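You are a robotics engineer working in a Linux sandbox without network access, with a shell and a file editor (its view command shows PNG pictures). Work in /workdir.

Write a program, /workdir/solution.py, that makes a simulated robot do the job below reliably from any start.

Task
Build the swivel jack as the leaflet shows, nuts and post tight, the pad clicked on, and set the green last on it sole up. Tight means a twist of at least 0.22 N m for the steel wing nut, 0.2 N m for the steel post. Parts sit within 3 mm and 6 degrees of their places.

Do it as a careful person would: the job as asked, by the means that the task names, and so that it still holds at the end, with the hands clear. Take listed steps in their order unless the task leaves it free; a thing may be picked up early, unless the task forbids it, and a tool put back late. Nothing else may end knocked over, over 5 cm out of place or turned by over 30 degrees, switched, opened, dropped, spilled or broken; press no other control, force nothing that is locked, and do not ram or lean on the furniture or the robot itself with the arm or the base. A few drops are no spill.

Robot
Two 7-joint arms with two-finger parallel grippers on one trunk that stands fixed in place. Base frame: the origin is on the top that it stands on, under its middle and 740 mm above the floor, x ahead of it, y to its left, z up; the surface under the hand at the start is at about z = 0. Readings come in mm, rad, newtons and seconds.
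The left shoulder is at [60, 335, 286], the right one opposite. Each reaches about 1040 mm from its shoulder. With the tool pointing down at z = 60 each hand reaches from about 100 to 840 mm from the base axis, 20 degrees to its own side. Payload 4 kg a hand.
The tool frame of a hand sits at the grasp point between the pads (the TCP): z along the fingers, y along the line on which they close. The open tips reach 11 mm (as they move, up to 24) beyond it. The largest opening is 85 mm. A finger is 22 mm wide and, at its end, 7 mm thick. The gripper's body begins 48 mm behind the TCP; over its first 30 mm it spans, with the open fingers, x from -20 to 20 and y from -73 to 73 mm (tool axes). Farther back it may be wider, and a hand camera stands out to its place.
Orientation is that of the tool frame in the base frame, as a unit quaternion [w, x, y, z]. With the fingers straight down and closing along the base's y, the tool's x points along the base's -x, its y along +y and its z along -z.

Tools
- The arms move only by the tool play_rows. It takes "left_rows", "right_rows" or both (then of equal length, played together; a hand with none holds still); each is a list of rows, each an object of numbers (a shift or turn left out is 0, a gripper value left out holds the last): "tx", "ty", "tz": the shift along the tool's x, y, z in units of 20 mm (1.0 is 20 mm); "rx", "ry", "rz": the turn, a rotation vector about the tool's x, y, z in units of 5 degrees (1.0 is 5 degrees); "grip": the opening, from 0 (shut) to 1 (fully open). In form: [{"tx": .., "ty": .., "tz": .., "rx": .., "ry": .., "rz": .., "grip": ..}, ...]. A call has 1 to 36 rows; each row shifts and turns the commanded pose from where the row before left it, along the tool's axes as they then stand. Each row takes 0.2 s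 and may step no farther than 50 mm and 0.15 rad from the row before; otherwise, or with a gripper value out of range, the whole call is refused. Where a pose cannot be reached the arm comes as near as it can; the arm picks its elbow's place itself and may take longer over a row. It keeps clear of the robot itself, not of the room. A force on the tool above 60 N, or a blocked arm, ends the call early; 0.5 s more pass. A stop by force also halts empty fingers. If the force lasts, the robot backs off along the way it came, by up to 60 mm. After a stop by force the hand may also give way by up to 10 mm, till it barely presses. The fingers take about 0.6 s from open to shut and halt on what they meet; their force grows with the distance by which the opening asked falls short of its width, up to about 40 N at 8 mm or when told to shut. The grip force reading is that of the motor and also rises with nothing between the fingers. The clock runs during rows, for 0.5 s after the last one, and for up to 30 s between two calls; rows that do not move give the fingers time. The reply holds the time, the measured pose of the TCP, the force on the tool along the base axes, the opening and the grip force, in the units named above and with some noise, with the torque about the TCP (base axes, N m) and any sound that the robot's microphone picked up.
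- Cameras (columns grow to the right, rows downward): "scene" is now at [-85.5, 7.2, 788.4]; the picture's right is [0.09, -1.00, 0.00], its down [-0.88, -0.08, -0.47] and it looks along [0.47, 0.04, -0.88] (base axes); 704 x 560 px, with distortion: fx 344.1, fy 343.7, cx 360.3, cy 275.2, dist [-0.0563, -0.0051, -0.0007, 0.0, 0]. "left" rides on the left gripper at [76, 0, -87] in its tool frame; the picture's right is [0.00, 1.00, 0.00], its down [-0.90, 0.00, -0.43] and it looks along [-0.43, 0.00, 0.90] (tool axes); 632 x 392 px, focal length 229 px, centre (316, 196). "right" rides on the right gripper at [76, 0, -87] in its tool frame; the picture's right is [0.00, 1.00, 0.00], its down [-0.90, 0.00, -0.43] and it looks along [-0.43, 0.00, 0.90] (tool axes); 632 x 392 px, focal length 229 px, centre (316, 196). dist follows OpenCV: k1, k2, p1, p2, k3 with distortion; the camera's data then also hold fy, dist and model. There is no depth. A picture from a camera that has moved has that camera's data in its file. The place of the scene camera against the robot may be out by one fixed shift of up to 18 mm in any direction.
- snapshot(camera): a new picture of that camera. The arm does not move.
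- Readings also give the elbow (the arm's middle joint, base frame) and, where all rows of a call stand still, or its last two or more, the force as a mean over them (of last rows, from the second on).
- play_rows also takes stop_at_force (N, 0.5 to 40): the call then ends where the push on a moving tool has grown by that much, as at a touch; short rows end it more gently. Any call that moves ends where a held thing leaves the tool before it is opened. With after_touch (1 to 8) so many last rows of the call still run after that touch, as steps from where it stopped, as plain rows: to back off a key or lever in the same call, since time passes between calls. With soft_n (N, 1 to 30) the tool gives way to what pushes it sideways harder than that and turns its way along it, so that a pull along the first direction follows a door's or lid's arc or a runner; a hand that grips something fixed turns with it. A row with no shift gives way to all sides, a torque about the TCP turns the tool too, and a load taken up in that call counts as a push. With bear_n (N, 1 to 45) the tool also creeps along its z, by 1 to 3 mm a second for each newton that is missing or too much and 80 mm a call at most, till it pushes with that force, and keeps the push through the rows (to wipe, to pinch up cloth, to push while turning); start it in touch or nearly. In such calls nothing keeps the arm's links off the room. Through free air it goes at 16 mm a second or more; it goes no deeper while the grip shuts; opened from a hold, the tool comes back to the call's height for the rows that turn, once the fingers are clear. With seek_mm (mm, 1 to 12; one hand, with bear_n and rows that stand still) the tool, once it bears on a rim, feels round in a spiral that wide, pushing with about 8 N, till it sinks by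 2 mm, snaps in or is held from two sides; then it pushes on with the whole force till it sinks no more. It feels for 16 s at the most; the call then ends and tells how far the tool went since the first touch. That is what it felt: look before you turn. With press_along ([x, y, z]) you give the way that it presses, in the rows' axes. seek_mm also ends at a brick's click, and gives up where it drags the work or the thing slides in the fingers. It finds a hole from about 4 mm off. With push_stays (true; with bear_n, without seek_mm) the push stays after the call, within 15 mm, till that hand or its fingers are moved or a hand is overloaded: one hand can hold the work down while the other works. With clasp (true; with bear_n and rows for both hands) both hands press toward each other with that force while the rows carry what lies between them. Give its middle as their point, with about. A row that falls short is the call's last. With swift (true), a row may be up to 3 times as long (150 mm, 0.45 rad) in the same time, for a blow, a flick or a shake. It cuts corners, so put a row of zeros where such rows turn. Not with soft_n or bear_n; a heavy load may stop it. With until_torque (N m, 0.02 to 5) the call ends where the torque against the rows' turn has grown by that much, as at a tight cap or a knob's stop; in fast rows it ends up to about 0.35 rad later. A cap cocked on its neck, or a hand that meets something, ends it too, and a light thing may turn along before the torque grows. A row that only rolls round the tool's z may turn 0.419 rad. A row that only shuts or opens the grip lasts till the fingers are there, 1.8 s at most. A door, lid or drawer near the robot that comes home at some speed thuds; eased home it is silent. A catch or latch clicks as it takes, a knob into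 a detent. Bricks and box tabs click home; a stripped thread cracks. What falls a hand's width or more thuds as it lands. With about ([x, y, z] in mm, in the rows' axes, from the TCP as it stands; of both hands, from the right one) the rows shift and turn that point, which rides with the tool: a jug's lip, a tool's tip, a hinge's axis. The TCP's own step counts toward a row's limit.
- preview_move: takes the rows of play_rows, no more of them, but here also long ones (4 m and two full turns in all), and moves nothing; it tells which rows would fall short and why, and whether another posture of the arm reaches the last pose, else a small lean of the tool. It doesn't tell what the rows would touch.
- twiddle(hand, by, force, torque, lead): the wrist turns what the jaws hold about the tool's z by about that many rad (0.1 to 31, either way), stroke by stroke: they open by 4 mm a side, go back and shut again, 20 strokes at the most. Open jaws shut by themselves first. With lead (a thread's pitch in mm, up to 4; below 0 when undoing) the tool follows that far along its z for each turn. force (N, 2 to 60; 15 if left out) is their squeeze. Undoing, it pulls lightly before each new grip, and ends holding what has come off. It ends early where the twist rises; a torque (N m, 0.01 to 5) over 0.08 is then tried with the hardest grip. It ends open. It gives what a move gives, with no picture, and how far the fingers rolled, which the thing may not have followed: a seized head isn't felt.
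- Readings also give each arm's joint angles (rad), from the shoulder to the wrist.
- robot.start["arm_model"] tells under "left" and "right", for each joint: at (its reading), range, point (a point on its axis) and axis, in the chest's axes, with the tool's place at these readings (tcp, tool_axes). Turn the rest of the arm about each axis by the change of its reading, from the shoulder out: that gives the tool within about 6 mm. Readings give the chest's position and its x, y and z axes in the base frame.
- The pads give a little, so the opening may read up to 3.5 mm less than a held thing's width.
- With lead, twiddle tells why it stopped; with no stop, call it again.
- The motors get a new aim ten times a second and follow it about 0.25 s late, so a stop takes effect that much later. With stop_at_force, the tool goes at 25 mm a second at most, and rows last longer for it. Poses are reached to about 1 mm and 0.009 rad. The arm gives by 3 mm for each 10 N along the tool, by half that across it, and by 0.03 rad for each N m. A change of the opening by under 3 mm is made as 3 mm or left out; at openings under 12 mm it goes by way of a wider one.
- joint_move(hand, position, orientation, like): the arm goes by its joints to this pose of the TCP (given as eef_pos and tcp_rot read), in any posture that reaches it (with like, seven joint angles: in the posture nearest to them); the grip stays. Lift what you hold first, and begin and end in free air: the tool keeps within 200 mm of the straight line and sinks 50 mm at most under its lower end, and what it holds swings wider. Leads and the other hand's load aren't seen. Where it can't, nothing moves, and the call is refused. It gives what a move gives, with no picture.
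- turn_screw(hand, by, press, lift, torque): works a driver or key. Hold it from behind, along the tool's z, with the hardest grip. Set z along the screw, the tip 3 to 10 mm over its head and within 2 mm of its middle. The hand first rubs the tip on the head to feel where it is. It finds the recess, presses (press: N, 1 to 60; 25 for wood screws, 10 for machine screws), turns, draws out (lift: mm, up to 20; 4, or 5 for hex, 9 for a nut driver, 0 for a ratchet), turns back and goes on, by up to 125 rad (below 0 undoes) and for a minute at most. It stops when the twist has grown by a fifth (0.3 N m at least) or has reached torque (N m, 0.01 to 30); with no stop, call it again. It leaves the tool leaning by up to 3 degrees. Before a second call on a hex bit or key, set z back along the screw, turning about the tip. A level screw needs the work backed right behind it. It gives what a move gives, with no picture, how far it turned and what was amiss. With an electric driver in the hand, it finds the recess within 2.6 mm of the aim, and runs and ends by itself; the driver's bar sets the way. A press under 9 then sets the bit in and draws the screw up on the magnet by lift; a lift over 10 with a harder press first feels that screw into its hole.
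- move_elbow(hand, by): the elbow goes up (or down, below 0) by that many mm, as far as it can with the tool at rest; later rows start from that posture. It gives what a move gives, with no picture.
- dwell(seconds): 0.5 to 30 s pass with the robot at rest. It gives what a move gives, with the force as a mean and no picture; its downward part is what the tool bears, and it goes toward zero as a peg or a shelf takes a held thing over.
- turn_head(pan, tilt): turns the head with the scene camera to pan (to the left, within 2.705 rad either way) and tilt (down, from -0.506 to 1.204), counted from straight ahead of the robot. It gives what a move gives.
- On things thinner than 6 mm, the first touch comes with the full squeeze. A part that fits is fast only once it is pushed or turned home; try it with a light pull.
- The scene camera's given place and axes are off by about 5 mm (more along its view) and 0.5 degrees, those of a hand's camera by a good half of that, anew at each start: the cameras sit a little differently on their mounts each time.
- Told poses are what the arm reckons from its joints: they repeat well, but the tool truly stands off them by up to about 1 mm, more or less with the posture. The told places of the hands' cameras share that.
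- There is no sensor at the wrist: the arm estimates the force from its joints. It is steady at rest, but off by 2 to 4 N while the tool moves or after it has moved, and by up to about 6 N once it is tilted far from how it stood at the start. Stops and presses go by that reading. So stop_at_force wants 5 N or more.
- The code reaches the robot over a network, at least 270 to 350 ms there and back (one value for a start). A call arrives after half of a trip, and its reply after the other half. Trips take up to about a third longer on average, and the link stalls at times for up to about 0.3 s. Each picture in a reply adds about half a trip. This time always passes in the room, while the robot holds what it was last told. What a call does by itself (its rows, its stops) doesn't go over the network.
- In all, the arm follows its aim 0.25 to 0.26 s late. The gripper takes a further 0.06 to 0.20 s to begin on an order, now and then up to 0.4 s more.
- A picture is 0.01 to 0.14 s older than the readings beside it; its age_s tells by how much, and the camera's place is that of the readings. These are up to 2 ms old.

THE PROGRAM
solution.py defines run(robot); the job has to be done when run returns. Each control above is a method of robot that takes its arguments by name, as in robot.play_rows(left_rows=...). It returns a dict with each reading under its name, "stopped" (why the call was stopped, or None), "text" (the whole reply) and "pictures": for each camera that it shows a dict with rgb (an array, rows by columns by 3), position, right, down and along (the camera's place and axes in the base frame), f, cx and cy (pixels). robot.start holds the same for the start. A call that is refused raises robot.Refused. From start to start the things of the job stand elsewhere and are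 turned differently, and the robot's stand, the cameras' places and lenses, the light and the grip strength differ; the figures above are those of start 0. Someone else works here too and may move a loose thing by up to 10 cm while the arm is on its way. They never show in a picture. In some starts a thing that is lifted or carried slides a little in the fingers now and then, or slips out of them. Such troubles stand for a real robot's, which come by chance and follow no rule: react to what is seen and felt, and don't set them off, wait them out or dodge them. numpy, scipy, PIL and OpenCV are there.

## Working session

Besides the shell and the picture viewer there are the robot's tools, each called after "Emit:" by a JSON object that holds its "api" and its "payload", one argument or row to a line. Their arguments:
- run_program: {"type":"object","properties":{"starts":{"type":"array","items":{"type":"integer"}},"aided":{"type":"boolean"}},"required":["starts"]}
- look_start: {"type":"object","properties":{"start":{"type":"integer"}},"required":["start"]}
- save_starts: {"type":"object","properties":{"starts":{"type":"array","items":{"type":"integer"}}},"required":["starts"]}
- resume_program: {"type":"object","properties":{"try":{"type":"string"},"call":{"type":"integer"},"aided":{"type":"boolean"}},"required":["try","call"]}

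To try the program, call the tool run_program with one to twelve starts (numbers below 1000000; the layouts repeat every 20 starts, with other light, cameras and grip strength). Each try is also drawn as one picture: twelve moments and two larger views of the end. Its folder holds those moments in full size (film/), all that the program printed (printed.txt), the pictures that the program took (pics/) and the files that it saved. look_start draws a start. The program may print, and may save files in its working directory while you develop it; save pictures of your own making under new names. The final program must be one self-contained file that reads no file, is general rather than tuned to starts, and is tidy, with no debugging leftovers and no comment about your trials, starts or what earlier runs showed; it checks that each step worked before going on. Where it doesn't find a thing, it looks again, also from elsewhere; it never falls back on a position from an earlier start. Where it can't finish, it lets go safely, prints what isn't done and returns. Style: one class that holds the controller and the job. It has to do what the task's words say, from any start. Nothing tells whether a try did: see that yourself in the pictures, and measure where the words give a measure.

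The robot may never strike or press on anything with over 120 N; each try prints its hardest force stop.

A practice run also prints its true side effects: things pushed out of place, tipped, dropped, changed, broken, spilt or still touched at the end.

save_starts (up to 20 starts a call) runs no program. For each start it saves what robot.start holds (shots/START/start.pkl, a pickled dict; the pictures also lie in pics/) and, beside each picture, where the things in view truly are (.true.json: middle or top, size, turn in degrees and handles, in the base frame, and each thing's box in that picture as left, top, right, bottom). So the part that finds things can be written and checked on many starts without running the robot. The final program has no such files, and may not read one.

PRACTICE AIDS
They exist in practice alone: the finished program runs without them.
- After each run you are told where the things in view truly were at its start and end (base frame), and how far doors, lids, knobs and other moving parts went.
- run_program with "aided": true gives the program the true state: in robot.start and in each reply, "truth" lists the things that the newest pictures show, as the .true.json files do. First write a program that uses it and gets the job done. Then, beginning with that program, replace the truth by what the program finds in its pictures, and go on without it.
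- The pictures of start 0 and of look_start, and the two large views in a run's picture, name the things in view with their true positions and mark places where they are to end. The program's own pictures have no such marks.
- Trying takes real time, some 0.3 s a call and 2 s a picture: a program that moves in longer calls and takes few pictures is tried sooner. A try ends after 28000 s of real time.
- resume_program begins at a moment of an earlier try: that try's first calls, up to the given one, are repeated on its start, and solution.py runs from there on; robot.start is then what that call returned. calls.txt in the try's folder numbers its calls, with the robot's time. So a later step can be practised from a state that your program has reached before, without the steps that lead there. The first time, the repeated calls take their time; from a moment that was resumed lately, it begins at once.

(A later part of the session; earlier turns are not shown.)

```bash
cd /workdir && ls && ls runs | tail -20 && wc -l src/*.py && cat src/b_kit.py
```

```text
dev
pics
runs
shots
solution.py
src
src_013
src_014
src_015
src_016
src_017
src_019
src_021
src_024
src_028
start0
states
view
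030_start82
030_start83
030_start84
030_start85
030_start86
030_start87
030_start88
030_start89
031_start108
031_start109
031_start117
031_start90
031_start91
031_start92
031_start93
031_start94
031_start95
031_start96
031_start98
031_start99
   181 src/a_geo.py
   157 src/b_kit.py
   151 src/c_vis.py
   112 src/d_find.py
   170 src/e_arm.py
   367 src/g_class.py
   301 src/h_job.py
   638 src/i_put.py
   121 src/k_build.py
     4 src/z_run.py
  2202 total
# ---------------------------------------------------------------- the kit

WOOD, GREY, TEAL, GREEN, GOLD, RED = range(6)
UPRIGHT, LYING, UPSIDE_DOWN = (0, 0, 0), (0, 90, 0), (0, 180, 0)
SPINDLE, STUD, INDEX, ROD = -70, 53, 18, 70
BOARD_TOP, BED_LEVEL, STUD_TOP, SPINDLE_TOP = 12, 14, 33.2, 57
LEAD, TIGHT = 1.3, 0.28


def across(low, high, width, x=0, yaw=None, depth=None, slant=57):
    """A hold on an upright line of a part: from any side, or with the jaws closing along y turned by yaw."""
    return Record(frame=pose((x, 0, (low + high) / 2), (0, 0, yaw or 0)), length=high - low, width=width,
                  step=15 if yaw is None else 180, depth=depth or min(15, (high - low) / 2 + 6), slant=slant)


def end_to_end(radius, height):
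    """A hold on both ends of a round part that lies with its x downward."""
    frame = pose((0, 0, height / 2), (0, -90, 0)) @ spin(90)
    return Record(frame=frame, length=1.4 * radius, width=height, step=180, depth=radius + 3, slant=57)


def on_edge(x, y, height, side, depth=3):
    """A hold on the top and the underside of a part that has fallen over, with the side at that heading up."""
    frame = pose((x, y, height / 2), (0, 0, side + 90)) @ pose(turn=(90, 0, 0))
    return Record(frame=frame, length=20, width=height, step=180, depth=depth, slant=57)


def kind(shape, holds=(), rests=(UPRIGHT,), period=0, **more):
    """A sort of part, with the ways in which it can be held and in which it usually rests on a flat floor.

    period: the turn about its z after which it looks the same again; 0 if it is round.
    reversible: it is the same either way up.
    tumbles, edge_holds: how else it may rest after a fall, and how it can then be held to be stood up.
    twin: a turn about its middle after which only its holes tell how it lies.
    leans: angles from which it tips upright when it is let go.
    least: the likeness at which it counts as seen.
    plain: how far under its top its colour shows, if not all over. Steel mirrors the wood except where it faces up.
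    """
    colour = shape.solids[0].colour
    usual = dict(reversible=False, tumbles=(), edge_holds=[], twin=None, leans=(0,), least=0.16,
                 plain=int(colour == GREY))
    shape = Record(**vars(shape), **{**usual, **more}, colour=colour, holds=holds, usual_rests=rests, period=period)
    shape.rests = *rests, *shape.tumbles
    coloured = np.vstack([piece.corners for piece in shape.solids if piece.colour == shape.colour])
    shape.body = (coloured.min(0) + coloured.max(0)) / 2
    return shape


def tumbled(shape, T):
    """Whether the part, flat on its floor, rests in a way that it only comes to by a fall."""
    erect = abs(T[2, 2]) if shape.reversible else T[2, 2]
    return all(abs(erect - pose(turn=rest)[2, 2]) > 0.1 for rest in shape.usual_rests)


def tube(colour, outer, inner, height, **more):
    shape = model([(colour, turned((outer, 0), (outer, height)))], [(0, 0, inner, 0, height)])
    holds = [across(0, height, 2 * outer)] + (height > 2 * outer) * [end_to_end(outer, height)]
    return kind(shape, holds, reversible=True, **more)


def last_shape():
    """The last on its sole with the toe along x: level slices of the heel, upright ones of the forefoot."""
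    def rounded_end(z, end, length, wide):
        a = np.radians(np.arange(-90, 91, 15))
        return np.c_[end + length * (1 - np.cos(a)), wide * np.sin(a), np.full(len(a), z)]

    def neck(z):
        return [rounded_end(z, -100, 32, 21.2), rounded_end(z, -7.3, -42, 21.2)]

    def forefoot(x, middle, wide, low, high):
        side = (0.94, 0), (1, 0.25), (0.96, 0.55), (0.83, 0.8), (0.59, 0.97)
        return [(x, middle + sign * wide * y, low + (high - low) * z) for y, z in side for sign in (-1, 1)]

    heel = [rounded_end(*row) for row in ((0, -107.2, 31, 28.1), (9, -110.7, 32, 29.8), (24, -112, 31, 28.7),
                                          (42, -109.8, 33.5, 27), (65, -104.6, 36.5, 24.7), (65, 7.3, -42, 24.2))]
    front = [forefoot(*row) for row in (
        (-45, 0, 28.9, 0, 58), (-20, 0, 30.3, 0, 71), (0, 0, 33.7, 0, 58), (14, 0, 36.5, 0, 51), (30, 0, 39.1, 0, 45),
        (48, 0.6, 39.7, 0, 41.5), (64, 1.2, 38.5, 0.8, 36), (80, 2, 34, 2, 32.3), (95, 3, 25.8, 4.5, 29.8),
        (105, 3.6, 15.9, 6.8, 27.7), (111, 4, 4.2, 8.4, 23))]
    pieces = heel + neck(87) + front[:1], neck(84) + neck(LAST_HEIGHT), front[:3], front[2:5], front[4:]
    return model([(GREEN, np.vstack(piece)) for piece in pieces], [(LAST_HOLE, 0, 5.4, None, LAST_HEIGHT)], step=3)


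LAST_HOLE, LAST_HEIGHT, WAIST = -64.7, 109, 66
WING = [(7, 2.4), (11.3, 2.4), (18, 10.4), (19, 17.5), (16.4, 20.7), (11.5, 20.5), (7, 11.7)]
ON_HUB, ON_BOTH_WINGS, ON_ONE_WING = (90, 0, 0), (121, 0, 0), ((89.1, -14.9, 14.9), (89.1, 14.9, -14.9))
LABEL = np.array([(45, -64.6, 10), (115.6, -64.6, 10), (115.6, -50.1, 10), (45, -50.1, 10)])
BED = kind(model(
    [(GREY, slab(250, 140, 10, 2))]
    + [(GREY, turned((4, 10), (4, STUD_TOP - 2), (3, STUD_TOP), x=SPINDLE, y=y)) for y in (-STUD, STUD)]
    + [(GREY, turned((3, 10), (3, 19.5), (1.7, 21.5), x=INDEX, y=y)) for y in (-38, 38)],
    marks=[(LABEL[:, :2], 10)], step=3), period=360)
THREAD_TIP = model([(GREY, turned((4, -7), (4, -2), (3, 0)))], marks=[(disc(3)[::2], 0)], step=1)
KINDS = {
    "last": kind(
        last_shape(), [across(86, 109, 45.5, -48, 0)], period=360, least=0.08,
        tumbles=((95.4, -7.9, 0), (-95.4, -7.9, 0))),
    "swivel arm": kind(
        model([(TEAL, prism([disc(20), disc(15, 140)], 0, 14)), (GREY, turned((5, 14), (5, 100), (3.5, 102), x=140))],
              [(0, 0, 8.4, 0, 14), (88, 0, 4.2, 0, 14)]),
        [across(0, 14, 35.5, 64, 0)], period=360, leans=(0, 30, 36),
        tumbles=((90, 3.2, 0), (-90, 3.2, 0)), edge_holds=[on_edge(70, 0, 14, side) for side in (90, -90)]),
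    "spindle foot": kind(
        model([(TEAL, prism([disc(15, 0, -STUD), box((-26, 26), (-11, 11), (0,))[:, :2], disc(15, 0, STUD)], 0, 10)),
               (TEAL, turned((20, 10), (20, 18))), (GREY, turned((8, 18), (8, 46.5), (6.5, 48))),
               (GREY, turned((4, 48), (4, SPINDLE_TOP - 2), (3, SPINDLE_TOP)))],
              [(0, y, 4.5, 0, 10) for y in (-STUD, STUD)]),
        [across(0, 10, 52, 0, 90)], period=180, leans=(0, 36, 48),
        tumbles=((0, 116, 0),), edge_holds=[on_edge(0, y, 10, side, -3) for y in (35, -35) for side in (0, 180)]),
    "saddle": kind(
        model([(TEAL, turned((12.5, 0), (12.5, 12))), (TEAL, turned((18, 12), (18, 16))),
               (TEAL, turned((5.75, 16), (5.75, 22)))], [(0, 0, 5.5, 0, None)]),
        [across(11, 17, 36, depth=12)], tumbles=((0, 65.4, 0), UPSIDE_DOWN), leans=(0, 25)),
    "pad": kind(
        model([(RED, turned((16.7, 0), (17.6, 0.9), (17.6, 11.1), (16.7, 12)))], [(0, 0, 6.2, 0, None)]),
        [across(0, 12, 36)], tumbles=(LYING,), twin=UPSIDE_DOWN, leans=(0, 30)),
    "index pin": kind(
        model([(RED, turned((6.75, 38), (9, 44), (9, 50), (7, 52))), (RED, turned((8, 30), (8, 33), (6.75, 38))),
               (GREY, turned((3, 0), (4, 1.5), (4, 30)))]),
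        [across(42, 52, 18), end_to_end(6, 52)], (UPRIGHT, LYING), leans=(), least=0.1),
    "bearing ring": tube(GOLD, 19.6, 8.4, 8, tumbles=(LYING,)),
    "spacer": tube(GOLD, 12.2, 5.5, 10, tumbles=(LYING,)),
    "brass pin": kind(
        model([(GOLD, turned((4.2, 0), (5, 1), (5.02, 21), (5, 41), (4.2, 42)))]),
        [across(22, 42, 10), end_to_end(5, 42)], (UPRIGHT, LYING), reversible=True, plain=22),
    "index block": kind(
        model([(GREY, slab(24, 100, 26, 3))], [(0, y, 3.2 if abs(y) > 20 else 4.25, 0, 26) for y in range(-38, 39, 19)]),
        [across(2, 26, 24, 0, 90)], period=180, reversible=True, leans=(0, 27, 32),
        twin=LYING, edge_holds=[on_edge(0, 0, 26, side, 1) for side in (0, 180)]),
    "collar": tube(GREY, 15.7, 8.5, 8, tumbles=(LYING,)),
    "sleeve": tube(GREY, 11, 5.5, 58, rests=(UPRIGHT, LYING)),
    "post": kind(
        model([(GREY, turned((12.7, 0), (12.7, 28)))], [(0, 0, 4.9, None, 28), (0, 0, 3.8, 0, None)]),
        [across(6, 28, 25.4), end_to_end(12.7, 28)], (UPRIGHT, LYING), twin=UPSIDE_DOWN),
    "wing nut": kind(
        model([(GREY, turned((8.2, 0), (8.2, 9.8)))]
              + [(GREY, [(sign * x, y, z) for x, z in WING for y in (-1.8, 1.8)]) for sign in (-1, 1)],
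              [(0, 0, 4.1, 0, 9.8)], step=1.5),
        [across(14, 21, 38, 0, 90, depth=12, slant=35)], (UPRIGHT, ON_BOTH_WINGS, ON_HUB, *ON_ONE_WING),
        period=180, leans=(0, 24, 36), least=0.2),
    "washer": tube(GREY, 11, 4.3, 4),
}
PAIRS, PLATES = ("spacer", "wing nut", "washer"), ("bed", "spindle foot", "index block", "swivel arm")

# What surrounds the bed, from the board's top under its middle. Parts can rest on the first three.
TAG = (-350, -72)
BOARD = model([(WOOD, box((-419, 419), (-82.5, 226), (-12, 0)))], step=50)
RACK = model([(WOOD, box((-380, -364), (-46, 45), (0, 8)))], step=50)
HOLDER = model([(WOOD, box((168, 268), (169, 205), (0, 18)))], step=50)
LEAFLET = model([(GREY, [(x, y, z) for x in (-225, 225) for y, z in ((252, -12), (252, 8), (383, 240), (420, 240), (420, -12))]),
                 (GREY, box((-900, 900), (420, 500), (-12, 900)))], step=500)
FLANNEL = model([(RED, box((434, 700), (-100, 110), (-12, 28)))], step=500)
TRUNK = model([(GREY, turned((58, 0), (58, 136), sides=12)), (GREY, box((-66, 85), (-32, 43), (64, 136))),
               (GREY, turned((53, 136), (53, 800), sides=12))]
              + [(GREY, turned((52, 0), (52, 340), x=60, y=y, sides=12)) for y in (-335, 335)], step=500)
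```

```bash
cd /workdir && cat src/i_put.py | head -420
```

```text
    def descend(self, hand, goal, opening):
        """Comes straight down to the goal with the fingers at that opening, unless they meet something."""
        start = self.aimed[hand]
        above, near = drawn_up(goal, start[2, 3] - goal[2, 3] - 5), drawn_up(goal, 40)
        way = between(start, above, 5, 4) + between(above, near, 5) + between(near, goal, 5)
        self.follow(hand, way, opening, stop_at_force=9)

    def press_wings(self, hand, nut):
        """Tips a wing nut from its hub, on which it would roll over in the grip, onto both of its wings."""
        T = self.aliases(nut)[0]
        outward = unit(T[:3, 2] * (1, 1, 0))
        spot = apply(T, (0, 1.8, 17)) + 11 * outward + finger_tip(22) * UP
        ends = [shifted(pointing_down(heading(outward) + turn), spot) for turn in (0, 180)]
        for end in sorted(ends, key=lambda end: abs(winding(hand, end))):
            over, near, touch = (shifted(end, z * UP - 4 * outward) for z in (45, 14, 5))
            if self.fits_at(hand, end, 22, self.obstacles(nut)) and self.travel(hand, over, [end], 22):
                self.follow(hand, between(self.aimed[hand], near, 5) + between(near, touch, 2) + between(touch, end, 2),
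                            stop_at_force=9)
                self.rise(hand, 40, 10)
                nut.T, nut.views = T, []
                return True
        return False

    def take(self, thing, plan):
        """Grips the thing as planned, looks how it sits in the fingers and lifts it. False if they do not find it."""
        hand = plan.hand
        self.descend(hand, plan.at, plan.opening)
        if self.height_over(hand, plan.at) < 3:
            slip = apply(inverse(self.tool(hand)), plan.at[:3, 3]) * (1, 0, 1)
            self.set_opening(hand, 0)
            if -5 < self.width(hand) - plan.width < 3:
                view, tool, planned = self.look(hand), self.tool(hand), shifted(inverse(plan.grip), slip)
                seen = inverse(tool) @ fit(thing.shape, tool @ planned, [view], (1.5, 1, 0.3, 0.2, 1, 0.3),
                                           (6, 4, 3, 2, 2), axes=tool[:3, :3])
                if plan.pinpointed and (np.array(gap(seen, planned)) < (2.5, 4)).all():
                    seen = shifted(planned, (0, (seen - planned)[1, 3], 0))
                thing.grip = plan.grip
                self.note_held(hand, thing, seen, view)
                self.lift(hand, 40)
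                return self.holding(hand)
            self.set_opening(hand, plan.opening)
        self.shun(hand, plan.at)
        self.rise(hand, 60)
        return False

    def note_held(self, hand, thing, in_hand, view):
        thing.hand, thing.in_hand, thing.width, self.held[hand] = hand, in_hand, self.width(hand), thing
        thing.seems = self.seeming(hand, in_hand, view, (5, 4, 3, 2, 2))[1]

    def gripping(self, hand):
        return self.held[hand] is not None and abs(self.width(hand) - self.held[hand].width) < 4

    def holding(self, hand):
        """Whether the hand still holds its thing as it took it. One that has fallen is forgotten, to be found anew."""
        thing = self.held[hand]
        if thing and not self.gripping(hand):
            self.set_opening(hand, 0)
            if self.width(hand) < 2:
                thing.T, thing.hand, self.held[hand] = self.tool(hand) @ thing.in_hand, None, None
                self.forget(thing)
        return self.gripping(hand)

    def carried(self):
        return [(thing.shape, self.tool(hand) @ thing.in_hand) for hand, thing in self.held.items() if thing]

    def seeming(self, hand, start, view, reaches):
        """The edge support and the pose in the hand that best fits the view, if the thing is free to slide."""
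        shape, tool = self.held[hand].shape, self.tool(hand)
        T = fit(shape, tool @ start, [view], (5, 1, 5, 0.2, 8, 0.3), reaches, axes=tool[:3, :3])
        return edge_support(shape, T, [view]), inverse(tool) @ T

    def regard(self, hand, view):
        """Follows the held thing if the view shows that it has slid in the fingers since it was last seen."""
        thing = self.held[hand]
        support, seems = self.seeming(hand, thing.seems, view, (3, 2, 2))
        rival, elsewhere = self.seeming(hand, thing.seems, view, (14, 10, 7, 5, 4, 3, 2, 2))
        if rival > 0.05 + 1.2 * support:
            seems = elsewhere
        before, after = (apply(T, thing.shape.corners) for T in (thing.seems, seems))
        if np.linalg.norm(np.cross(unit(before - CAMERA), after - before), axis=1).mean() > 0.9:
            thing.in_hand, thing.seems = seems @ inverse(thing.seems) @ thing.in_hand, seems

    def move_bed(self, T):
        self.bed.T = T
        for thing in self.things:
            if thing.built and thing is not self.bed:
                thing.T = T @ thing.on_bed

    def refit_bed(self, view):
        """Measures the bed again in a new view. False if it is not there."""
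        others = self.obstacles(self.bed) + self.carried()
        level = pose((*self.bed.T[:2, 3], BED_LEVEL), (0, 0, heading(self.bed.T[:3, 0])))
        T = fit(BED, level, [view], (1.5, 1.5, 0.3, 0.01, 0.01, 0.3), (5, 3, 2, 2), others)
        if edge_support(BED, T, [view], others) < 0.3:
            far = fit(BED, level, [view], (15, 15, 0.3, 0.01, 0.01, 10), (24, 18, 12, 8, 5, 3, 2, 2), others)
            T = max((T, far), key=lambda T: edge_support(BED, T, [view], others) - 0.06 * (T is far))
        self.move_bed(T)
        return edge_support(BED, T, [view], others) > 0.2

    def refit(self, view, thing):
        """Measures a built part again where it sits on the bed. The swivel arm may have swung round."""
        if thing is self.bed:
            return
        shape, others, T = thing.shape, self.in_front_of(thing), self.bed.T @ thing.on_bed
        if thing.name == "swivel arm" and edge_support(shape, T, [view], others) < 0.2:
            T = T @ spin(max(range(-60, 61), key=lambda turn: edge_support(shape, T @ spin(turn), [view], others)
                             - 0.08 * bool(turn)))
        thing.T = fit(shape, T, [view], (0.4, 0.4, 0.02, 0.01, 0.01, 0.5), (3, 2, 2), others)
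        thing.on_bed = inverse(self.bed.T) @ thing.T

    def in_front_of(self, thing):
        return self.carried() + (self.obstacles(thing) if self.knows(thing) else [])

    def find_bed_again(self, hand):
        view = self.look_at(hand, self.bed.T[:3, 3], distance=330)
        T = self.find_bed(view) if view and not self.refit_bed(view) else None
        if T is not None:
            self.move_bed(T @ spin(180 * (gap(T, self.bed.T)[1] > 90)))

    def sight(self, hand, place, goal):
        """Measures the held thing and what it goes onto with the hand's own camera. False if the bed has moved off."""
        view, base = self.look(hand), place.on
        self.regard(hand, view)
        if not self.refit_bed(view):
            self.find_bed_again(hand)
            return False
        self.refit(view, base)
        if place.fine and slant_of(goal) < 15:
            forward = unit(self.tool(hand)[:3, 0] * (1, 1, 0))
            T, share = self.pinpoint(hand, base.shape, base.T, view, lambda: self.in_front_of(base))
            base.T = shifted(T, -(share @ forward) * forward)
        return True

    def aim(self, hand, place, seat):
        """Looks at the held thing over its place. Returns the tool's pose that seats it, or None."""
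        thing = self.held[hand]
        goal = seat @ inverse(thing.in_hand)
        over = self.hover(hand, goal, place.entry + 36)
        if not self.travel(hand, over, [goal, *rolled(goal, place.sweep, 60)]) or not self.holding(hand):
            return None
        if not place.on:
            return goal
        if not place.sight(hand, place, goal) or not self.holding(hand):
            return None
        exact = place.seats()[0]
        turn = yaw_between(exact, self.tool(hand) @ thing.in_hand)
        if place.keyed:
            turn = place.keyed * round(turn / place.keyed)
        return pose(exact[:3, 3], (spin(turn) @ exact)[:3, :3]) @ inverse(thing.in_hand)

    def lower(self, hand, goal, entry, end, force):
        """Lowers the held thing until the tool is `end` above the goal or meets something."""
        if not self.glide(hand, shifted(goal, (entry + 3) * UP), 12):
            off = 0.5 * (goal - self.tool(hand))[:3, 3] * (1, 1, 0)
            inside, last = (shifted(goal, off + z * UP) for z in (max(entry - 4, end), end))
            self.follow(hand, between(self.aimed[hand], inside, 1.2) + between(inside, last, 5), stop_at_force=force)

    def height_over(self, hand, goal):
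        return self.tool(hand)[2, 3] - goal[2, 3]

    def press(self, hand, force, **options):
        """Pushes straight down with that force."""
        return self.follow(hand, [self.aimed[hand]] * 3, bear_n=force,
                           press_along=(-self.aimed[hand][2, :3]).tolist(), **options)

    def slide_in(self, hand, place, goal):
        """Slides the held thing onto its shaft or into its hole, feeling for it if need be."""
        self.lower(hand, goal, place.entry, -0.7, 9)
        nearly = min(place.nearly, place.entry / 2)
        for width in (4, 6):
            if self.height_over(hand, goal) > nearly and self.holding(hand):
                self.rise(hand, 2)
                self.press(hand, 14, seek_mm=width)
        return self.height_over(hand, goal) < nearly and self.holding(hand)

    def ease_on(self, hand, place, goal):
        """Lowers a long thing onto its pin without feeling for it, since a push would swing it round in the fingers."""
        self.lower(hand, goal, place.entry, -0.7, 8)
        return self.height_over(hand, goal) < place.nearly and self.holding(hand)

    def start_in(self, hand, place, goal):
        """Starts the held thing in its hole or on its stud, from where it slides down by itself.

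        Where it meets the rim it is lifted and tried a little aside, mostly along the camera's line of sight.
        """
        axes, sunk = spin(heading(goal[:3, 1]))[:3, [1, 0]], place.entry - 5
        for aside in [(x, 0) for x in (0, 1.6, -1.6, 3.2, -3.2)] + [*product((0.8, -0.8), (1.4, -1.4)), (0, 0)]:
            spot = shifted(goal, axes @ aside)
            self.lower(hand, spot, place.entry, place.drop, 6)
            if not self.holding(hand):
                break
            if self.height_over(hand, spot) < sunk:
                return True
            sunk = max(sunk, self.height_over(hand, spot) - 2.5)
            self.rise(hand, place.entry + 6 - (self.aimed[hand] - spot)[2, 3])
        return False

    def set_down(self, hand, place, goal):
        self.lower(hand, goal, place.drop + 2, max(-0.5, place.drop - 2), 6)
        return self.holding(hand)

    def holds_fast(self, hand):
        """Whether the held thing withstands a light pull."""
        start = self.tool(hand)
        for _ in range(5):
            if self.force(hand)[2] > -7 and self.height_over(hand, start) < 3.5:
                self.rise(hand, 2)
        fast = self.force(hand)[2] <= -7 and self.holding(hand)
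        self.rise(hand, GIVE * self.force(hand)[2] - self.height_over(hand, start))
        return fast

    def twist(self, hand):
        """The torque that the fingers were holding, found by opening them."""
        before = self.reading[hand + "_moment"][2]
        self.set_opening(hand, self.held[hand].width + 8)
        return before - self.reading[hand + "_moment"][2]

    def stroke(self, hand):
        """How far the tool can roll on from here, if it is then to roll back by half a turn; 0 if not at all."""
        start = self.aimed[hand]
        return next((angle for angle in (180, 165, 195, 150, 210, 120, 90, 60) if self.in_reach(
            hand, [start, *rolled(start, angle, 45), *rolled(start @ spin(angle), -180, 45)])), 0)

    def regrip(self, hand, thread):
        """Opens, rolls back by half a turn and grips again. Returns how far the next stroke can go, if at all."""
        start = pose(thread.at, upright(self.aimed[hand])[:3, :3])
        if self.follow(hand, [self.aimed[hand], start, *rolled(start, -180)], self.held[hand].width + 8):
            return 0
        self.raise_elbow(hand, 130)
        if np.linalg.norm(self.tool(hand)[:3, 3] - thread.at) > 1.8:
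            self.aimed[hand] = self.tool(hand)
            self.glide(hand, pose(thread.at, self.aimed[hand][:3, :3]))
        self.set_opening(hand, 0)
        return self.stroke(hand)

    def wind(self, hand, thread, angle, step, **options):
        """Turns the gripped thing clockwise along its thread. Returns the part of the angle that is left."""
        first = self.tool(hand)
        self.follow(hand, rolled(self.aimed[hand], angle, step), **options)
        done = (90 - yaw_between(first, self.tool(hand))) % 360 - 90
        thread.depth -= LEAD * done / 360
        if done > 140:
            thread.at[:2] += 0.4 * ((first + self.tool(hand))[:2, 3] / 2 - thread.at[:2])
        return angle - done

    def screw_on(self, hand, place, goal):
        """Starts the held thing on its thread, unless it is on it already, and tightens it."""
        thing, angle = self.held[hand], place.sweep
        hold = thing.shape.holds[0]
        thing.grip = pose((hold.frame[2, 3] - hold.depth + finger_tip(hold.width)) * UP, thing.grip[:3, :3])
        thread = Record(at=(goal @ thing.in_hand)[:3, 3] + (thing.grip[2, 3] + place.drop) * UP, depth=0)
        if self.height_over(hand, goal) > place.entry + 10:
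            self.lower(hand, goal, place.entry, 0, 7)
        else:
            angle = self.stroke(hand)
            if self.holds_fast(hand):
                return self.tighten(hand, thread, angle)
        for _ in range(3):
            if not (angle and self.holding(hand) and self.height_over(hand, goal) < place.entry + 4):
                break
            turning = rolled(self.aimed[hand] @ thing.in_hand, -angle, 10)
            self.follow(hand, [T @ inverse(thing.in_hand) for T in turning], bear_n=5)
            thread.depth = self.height_over(hand, goal)
            if self.gripping(hand) and self.holds_fast(hand):
                return self.tighten(hand, thread, 0)
            angle = self.gripping(hand) and self.regrip(hand, thread)
        if self.held[hand] and not self.gripping(hand):
            self.let_go(hand, 50)
        return False

    def tighten(self, hand, thread, left):
        """Runs the thing down its thread in half turns, slowly at the end, until it withstands the twist."""
        for _ in range(24):
            left = left if left > 10 else self.regrip(hand, thread)
            if not left or not self.gripping(hand):
                break
            close = thread.depth < 3
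            left = self.wind(hand, thread, left, 5 if close else 23, until_torque=0.4 if close else 0.7)
            if self.gripping(hand) and (left > 10 or self.reading["stopped"]):
                left, thread.depth = left - 4 + self.wind(hand, thread, 4, 2), 0
                if self.twist(hand) > TIGHT:
                    return True
                self.set_opening(hand, 0)
            if not self.gripping(hand):
                break
        self.let_go(hand, 50)
        return False

    def press_hub(self, arm, hand, T):
        """Pushes the swivel arm's hub down the spindle, on which it tends to cock, with a fingertip on each side."""
        top = pose(apply(T, (-4, 0, 14 + finger_tip(21))), upright(self.aimed[hand])[:3, :3])
        self.set_opening(hand, 21)
        self.lower(hand, top, 28, -3, 12)
        for options in ({}, dict(seek_mm=3), dict(seek_mm=5)):
            if self.height_over(hand, top) > 1.5:
                self.press(hand, 25, **options)
        down = self.height_over(hand, top) < 1.5
        self.glide(hand, shifted(top, 60 * UP), 15)
        self.set_opening(hand, FULLY_OPEN)
        return down and self.seated(arm, hand, T)

    def line_up(self, hand, T):
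        """Squeezes the pad together with the equally wide saddle under it from two sides, which centres it."""
        at = pose(apply(T, (0, 0, finger_tip(36) - 3)), upright(self.aimed[hand])[:3, :3])
        self.set_opening(hand, 62)
        if not self.glide(hand, at, 5, stop_at_force=9):
            for turn in (0, np.copysign(90, winding(hand, at))):
                self.follow(hand, rolled(at, turn))
                self.set_opening(hand, 0)
                self.set_opening(hand, 62)
        self.rise(hand, 45)

    def click_on(self, pad, hand, T):
        """Presses the pad onto its peg with the shut fingertips, harder and harder until it is heard to snap."""
        height = 0
        for again in (False, True, True):
            if self.snapped:
                break
            if again:
                self.line_up(hand, T)
            top = pose(apply(T, (0, 0, 12 + finger_tip(0))), upright(self.aimed[hand])[:3, :3])
            self.set_opening(hand, 0)
            self.lower(hand, top, 9, -4, 7)
            height = self.height_over(hand, top)
            for force in (15, 28, 45) if abs(height) < 2.5 else ():
                if not self.snapped:
                    self.press(hand, force)
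                if not self.snapped and force == 45:
                    self.rise(hand, -2.5, 1)
            self.glide(hand, shifted(top, 50 * UP), 15)
            self.set_opening(hand, 50)
        return abs(height) < 2.5 and self.seated(pad, hand, T)

    def lock_arm(self, pin, hand, T):
        """Takes the index pin from above and swings the arm with it, until it sinks into the block's middle hole."""
        arm = next(thing for thing in self.things if thing.name == "swivel arm")
        home = pose((SPINDLE, 0, 36))
        grips = [(hand, pose((INDEX - SPINDLE, 0, 42 + finger_tip(18))) @ pointing_down(yaw)) for hand in HANDS for yaw in (0, 180)]
        grips.sort(key=lambda pair: strain_at(pair[0], arm.T @ pair[1]) + overwound(pair[0], arm.T @ pair[1])
                   + 0.5 * (pair[0] != hand))
        pin.T = T
        for hand, grip in grips:
            self.make_way(hand)
            if not self.travel(hand, shifted(arm.T @ grip, 55 * UP), [shifted(arm.T @ grip, -16 * UP)], FULLY_OPEN):
                continue
            view = self.look(hand)
            self.refit_bed(view)
            self.refit(view, arm)
            swivel = yaw_between(self.bed.T, arm.T)
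            arc = [self.bed.T @ home @ spin(turn) @ grip for turn in np.linspace(swivel, 0, 2 + int(abs(swivel) / 3))]
            goal = shifted(arc[-1], -16 * UP)
            self.follow(hand, between(self.aimed[hand], arc[0], 5), 45, stop_at_force=9)
            self.set_opening(hand, 0)
            if self.width(hand) > 10:
                self.follow(hand, arc[1:] + between(arc[-1], goal, 2), stop_at_force=9)
                if self.height_over(hand, goal) > 8:
                    self.press(hand, 10, seek_mm=3)
                self.set_opening(hand, 30)
            self.rise(hand, 60)
            if self.seated(pin, hand, self.bed.T @ pose((INDEX, 0, 20))):
                arm.on_bed = home
                self.move_bed(self.bed.T)
                return True
        return False

    def let_go(self, hand, rise):
        thing = self.held[hand]
        thing.T = self.settled(thing.shape, self.levelled(thing.shape, self.tool(hand) @ thing.in_hand))
        thing.hand, thing.views, self.held[hand] = None, [], None
        self.set_opening(hand, thing.width + 9)
        if abs(self.aimed[hand][2, 1]) > 0.6:  # one finger is under the thing
            self.glide(hand, drawn_up(self.aimed[hand], 45), 4)
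        self.rise(hand, rise)

    def lift(self, hand, by):
        """Lifts what the hand holds, or lets go of it if it turns out to be stuck fast."""
        start = self.aimed[hand]
        if self.glide(hand, shifted(start, by * UP), 5, stop_at_force=14):
            if self.holding(hand) and self.height_over(hand, start) < 10:
                self.glide(hand, start, 5)
                self.let_go(hand, 30)
            self.rise(hand, by, 5)

    def seated(self, thing, hand, T):
        """Looks, if need be from another side, whether the thing sits at T, and if so counts it as built."""
        shape, thing.on_bed = thing.shape, inverse(self.bed.T) @ T
        for again in (False, True):
            view = self.look_at(hand, T[:3, 3], distance=200 + shape.radius) if again else self.look(hand)
            if view is not None:
                thing.built = True
                self.refit_bed(view)
                self.refit(view, thing)
                support = edge_support(shape, thing.T, [view], self.obstacles(thing))
                thing.built = support > (0.24 if thing.name == "washer" else 0.17) and shows_colour(shape, thing.T, view)
                if thing.built:
                    return True
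        return False

    def complete(self, hand, place, goal):
        """Fixes the held thing in its place, lets go and checks it. If that fails, the hand may still hold it."""
        thing = self.held[hand]
        seat = goal @ thing.in_hand
        if not place.fix(hand, place, goal):
            self.lift(hand, place.entry + 15)
            return False
        turn = spin(yaw_between(goal, self.tool(hand)))
        self.let_go(hand, place.entry - place.drop + 45)
        return not place.on or place.finish(thing, hand, pose(seat[:3, 3], (turn @ seat)[:3, :3]))

    def deliver(self, hand, seat, place):
        """Takes the held thing to the place and puts it there, from another side if the first does not serve."""
        thing = self.held[hand]
        for _ in range(place.tries):
            goal = self.aim(hand, place, seat)
            if goal is not None:
                seat = goal @ thing.in_hand
                if slant_of(goal) > place.slant + 5:
                    break
                if self.complete(hand, place, goal):
                    return True
```

```bash
cd /workdir && sed -n 420,640p src/i_put.py
```

```text
                    return True
                if place.fine:
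                    break
            if not self.holding(hand):
                break
            grip = inverse(thing.in_hand)
            self.shun(hand, seat @ grip)
            seat = (self.landing(hand, thing, place, grip, thing.width, self.tool(hand)) or (0, seat))[1]
        return False

    def perch(self, hand, thing, place):
        """Looks for the thing anywhere on the shaft or thread of its place. Returns its pose, or None."""
        shape, landing = thing.shape, self.landing(hand, thing, place, thing.grip, thing.width, self.tool(hand))
        if not landing or not self.travel(hand, self.hover(hand, landing[1] @ thing.grip, place.entry + 40),
                                          opening=thing.width + 18):
            return None
        view = self.look(hand)
        self.refit_bed(view)
        place.on.T = self.bed.T @ getattr(place.on, "on_bed", np.eye(4))
        others, yaws = self.obstacles(), range(0, place.keyed or shape.period or 1, 360 if place.keyed else 10)
        poses = [shifted(place.seats()[0] @ spin(yaw), z * UP) for yaw in yaws for z in range(0, place.entry + 3, 2)]
        poses = sorted(poses, key=lambda T: -edge_support(shape, T, [view], others))[:4]
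        poses = [fit(shape, T, [view], (0.5, 0.5, 1.5, 3, 3, 5), (3, 2, 2), others) for T in poses]
        T = max(poses, key=lambda T: edge_support(shape, T, [view], others))
        return T if edge_support(shape, T, [view], others) > 0.24 and shows_colour(shape, T, view) else None

    def rescue(self, hand, thing, place):
        """Goes on with a thing that has left the fingers over its place and has stayed on its shaft or thread."""
        for _ in range(3):
            if self.held[hand] or np.linalg.norm((thing.T - place.seats()[0])[:2, 3]) > 25:
                break
            self.forget(thing)
            T = self.perch(hand, thing, place)
            if T is None:
                break
            self.things.append(thing)
            seat = place.seats()[0]
            thing.T, height = T, T[2, 3] - seat[2, 3]
            seats = [seat @ spin(yaw_between(seat, T) + yaw) for yaw in range(0, 360, thing.shape.period or 15)]
            if height < 3 and not place.sweep:
                if place.finish(thing, hand, seats[0]):
                    return True
                continue
            goal = min((seat @ thing.grip for seat in seats), key=lambda goal: abs(
                winding(hand, goal) - place.sweep / 2) + 30 * strain_at(hand, goal))
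            at = shifted(goal, max(height, place.drop) * UP)
            if self.go(hand, shifted(at, 40 * UP), [at]) and not self.glide(hand, at, 5, stop_at_force=9):
                self.set_opening(hand, 0)
                if abs(self.width(hand) - thing.width) < 4:
                    self.note_held(hand, thing, inverse(thing.grip), self.look(hand))
                    if self.complete(hand, place, goal):
                        return True
                    continue
            self.set_opening(hand, thing.width + 18)
            self.rise(hand, 50)
        if thing.hand is None:
            self.forget(thing)
        return False

    def put_down(self, hand):
        """Sets what the hand holds, if anything, on a free spot of the board, about as it hangs in the hand."""
        askew, thing = not self.holding(hand), self.held[hand]
        if thing is None:
            return
        shape, erect = thing.shape, upright(self.tool(hand)) @ thing.in_hand
        rests = [self.levelled(shape, T) for T in (self.tool(hand) @ thing.in_hand, erect)]
        T = next((T for T in rests if slant_of(T @ inverse(thing.in_hand)) < 60), erect)
        if askew:  # it may hang a good deal lower than it was gripped
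            self.rise(hand, 30)
            thing.in_hand = inverse(self.tool(hand)) @ T
        for spot, turn in product(self.free_spots(thing), (0, yaw_between(T, thing.T))):
            seat = self.settled(shape, pose(spot) @ spin(turn) @ pose(turn=T[:3, :3]) @ pose(-shape.middle))
            goal = seat @ inverse(thing.in_hand)
            if clearance(shape, shifted(seat, 3 * UP), self.obstacles(), 1) > 0 and self.travel(
                    hand, self.hover(hand, goal, 25), [goal]):
                break
        lowest = apply(self.tool(hand) @ thing.in_hand, thing.shape.corners)[:, 2].min()
        self.glide(hand, shifted(self.aimed[hand], -(lowest + 30 * askew) * UP), 4, stop_at_force=7)
        self.let_go(hand, 60)

    def pinches(self, thing):
        """Ways to close the fingers on the thing's body just anyhow, as (cost, hand, the tool's pose, width)."""
        points, body = apply(thing.T, thing.shape.skin), apply(thing.T, thing.shape.solids[0].corners.mean(0))
        for yaw, lean, aside in product(range(0, 360, 15), (0, 12, -12, 28, -28), (0, 7, -7)):
            T = shifted(pointing_down(yaw, lean), body) @ pose((aside, 0, -17))
            local = apply(inverse(T), points)
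            sides = np.percentile(local[np.abs(local[:, 0]) < 13, 1], (0, 100))
            T, width = T @ pose((0, sides.mean(), 0)), np.ptp(sides)
            if width < FULLY_OPEN - 10:
                tips = apply(T, box((-11, 11), (-width / 2 - 12, 0, width / 2 + 12), (finger_tip(0.7 * width),)))
                lift = (self.floor_under(tips, 1) + 0.5 - tips[:, 2]).max()
                depth = body[2] + 3.5 - apply(T, (-aside, 0, finger_tip(width)))[2] - lift
                for hand in HANDS if depth > 1 else ():
                    at = shifted(T, lift * UP)
                    cost = width / 6 + 20 / depth + abs(lean) / 20 + abs(aside) / 8 + overwound(hand, at)
                    yield cost + strain_at(hand, at, shifted(at, 60 * UP)) + 2 * self.wariness(hand, at), hand, at, width

    def shift(self, thing):
        """Takes a thing that no proper grip serves from whichever side there is room, and lays it on a free spot."""
        options = ((hand, at, width) for cost, hand, at, width in sorted(self.pinches(thing), key=lambda way: way[0])
                   if cost < np.inf and self.fits_at(hand, at, width + 10, self.obstacles()))
        for hand, at, width in islice(options, 8):
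            self.make_way(hand)
            self.shun(hand, at)
            if self.travel(hand, self.hover(hand, at, 50), [at], width + 10):
                self.descend(hand, at, width + 10)
                self.set_opening(hand, 0)
                if self.width(hand) > 2.5:
                    self.note_held(hand, thing, inverse(self.tool(hand)) @ thing.T, self.look(hand))
                else:
                    self.empty.append(apply(thing.T, thing.shape.middle))
                self.lift(hand, 40)
                self.put_down(hand)
                return

    # ------------------------------------------------------------ places

    def place(self, seats, **more):
        """Where a part can go, and how it is put there.

        keyed: the turn between seats that are alike; 0 if any turn will do.
        entry, drop, nearly: the heights over its seat at which it first touches, is let go, and counts as down.
        slant, sweep: how far the tool may lean, and must be able to roll.
        fine: it has to be measured from two sides.
        """
        usual = dict(on=None, keyed=0, entry=0, drop=0, nearly=4.5, slant=51, sweep=0, fine=False, tries=3,
                     sight=self.sight, fix=self.slide_in, finish=self.seated)
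        return Record(seats=seats, **{**usual, **more})

    def place_on(self, base, x, y, z, entry, offset=np.eye(4), **more):
        """A place over a point of a built part, z above the bed's underside, reached `entry` below first touch."""
        def seats():
            return [pose((*apply(base.T, (x, y, 0))[:2], self.bed.T[2, 3] + z), self.bed.T[:3, :3]) @ offset]
        return self.place(seats, on=base, entry=entry, **more)

    def thread_tip(self, base, *at):
        T = base.T @ pose(at)
        return Record(name="thread", shape=THREAD_TIP, T=T, on_bed=inverse(self.bed.T) @ T)

    def free_spots(self, thing):
        """A few spots on the board with room around them for the thing and a hand, and last its own."""
        shape, others, apart = thing.shape, self.obstacles(thing)[2:], []
        spots = [apply(self.bed.T, (x, y, 0)) for x in range(-330, 331, 30) for y in range(-45, 166, 30)]
        spots = [(min(np.linalg.norm((apply(T, other.skin) - spot)[:, :2], axis=1).min() for other, T in others), spot)
                 for spot in spots if np.allclose(self.floor_under(spot + turned((shape.radius + 12, 0))), BOARD_TOP, atol=2)]
        spots.sort(key=lambda pair: np.linalg.norm(pair[1][:2] - (380, 0)) / 12 - min(pair[0], shape.radius + 55))
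        for room, spot in spots:
            if len(apart) < 4 and room > shape.radius + 12 and all(np.linalg.norm(spot - other) > 80 for other in apart):
                apart.append(spot)
        return [*apart, apply(thing.T, shape.middle)]

    def leading_to(self, place, thing, poses):
        """Those of the poses from which the thing could be taken to the place with little trouble."""
        actual, rated = thing.T, []
        for T in poses:
            thing.T = T
            rated += [(plan.cost, T) for plan in islice(self.plans(thing, place), 1)]
        thing.T = actual
        return [T for cost, T in rated if cost < min(cost for cost, _ in rated) + 1.5]

    def resting_places(self, thing, place):
        """Places on the board from which the thing is easier to take: standing, about to tip upright, or lying."""
        shape, spots, now = thing.shape, self.free_spots(thing), self.aliases(thing)[0]
        hinge, fallen = spin(heading(-now[2, :3]) * bool(shape.period))[:3, 1], tilt_of(now) > 45

        def laid(turn, span):
            return self.leading_to(place, thing, [self.settled(shape, pose(spot, (0, 0, yaw)) @ turn @ pose(-shape.middle))
                                                  for yaw in range(0, span, 30 if span < 360 else 45) for spot in spots])
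        standing = laid(np.eye(4), shape.period or 1) if shape.leans else []
        for lean in shape.leans[:None if fallen else 1] if standing else ():
            seats = [self.settled(shape, T @ pose(turn=lean * hinge)) for T in standing]
            leaning = dict(drop=10 if shape.edge_holds else 3, slant=67) if lean else {}
            place = self.place(seats.copy, keyed=shape.period, fix=self.set_down, **leaning)
            yield place
        if fallen:
            level = pose(turn=LYING) if tilt_of(now) > 150 else self.levelled(shape, now)
            seats = laid(spin(-heading(level[:3, 2])) @ pose(turn=level[:3, :3]), 360)
            if seats:
                yield self.place(seats.copy, keyed=360, drop=2, fix=self.set_down)

    def fetch(self, name, place, near):
        """Picks up a part of that name in a grip that suits the place, by way of the board if no one grip serves."""
        stuck, misses = False, 0
        for attempt in range(16):
            for hand in HANDS:
                self.put_down(hand)
            if misses == 3:  # another part may have been taken for it
                self.take_stock([view for hand in HANDS for view in self.look_around(hand, -3 * attempt)])
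                misses = 0
            thing = self.loose(name, near)
            for target in chain([place], self.resting_places(thing, place)):
                plan = self.approach(thing, target)
                if plan or not self.knows(thing):
                    break
            if plan and self.take(thing, plan):
                if target is place:
                    return thing, plan
                self.deliver(plan.hand, plan.seat, target)
                stuck, misses = False, 0
            else:
                misses += 1
                if self.knows(thing) and thing.hand is None:
                    if stuck:
                        self.shift(thing)
                    self.forget(thing)
                    stuck = not stuck
            near = apply(thing.T, thing.shape.middle)
        raise RuntimeError(f"the {name} could not be picked up")

    def fit_part(self, name, place):
        """Fetches a part of that name and puts it in its place."""
        near = None
        for _ in range(5):
            thing, plan = self.fetch(name, place, near)
            if self.deliver(plan.hand, plan.seat, place) or self.rescue(plan.hand, thing, place):
                return thing
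            near = apply(thing.T, thing.shape.middle)
        raise RuntimeError(f"the {name} could not be put in its place")
```

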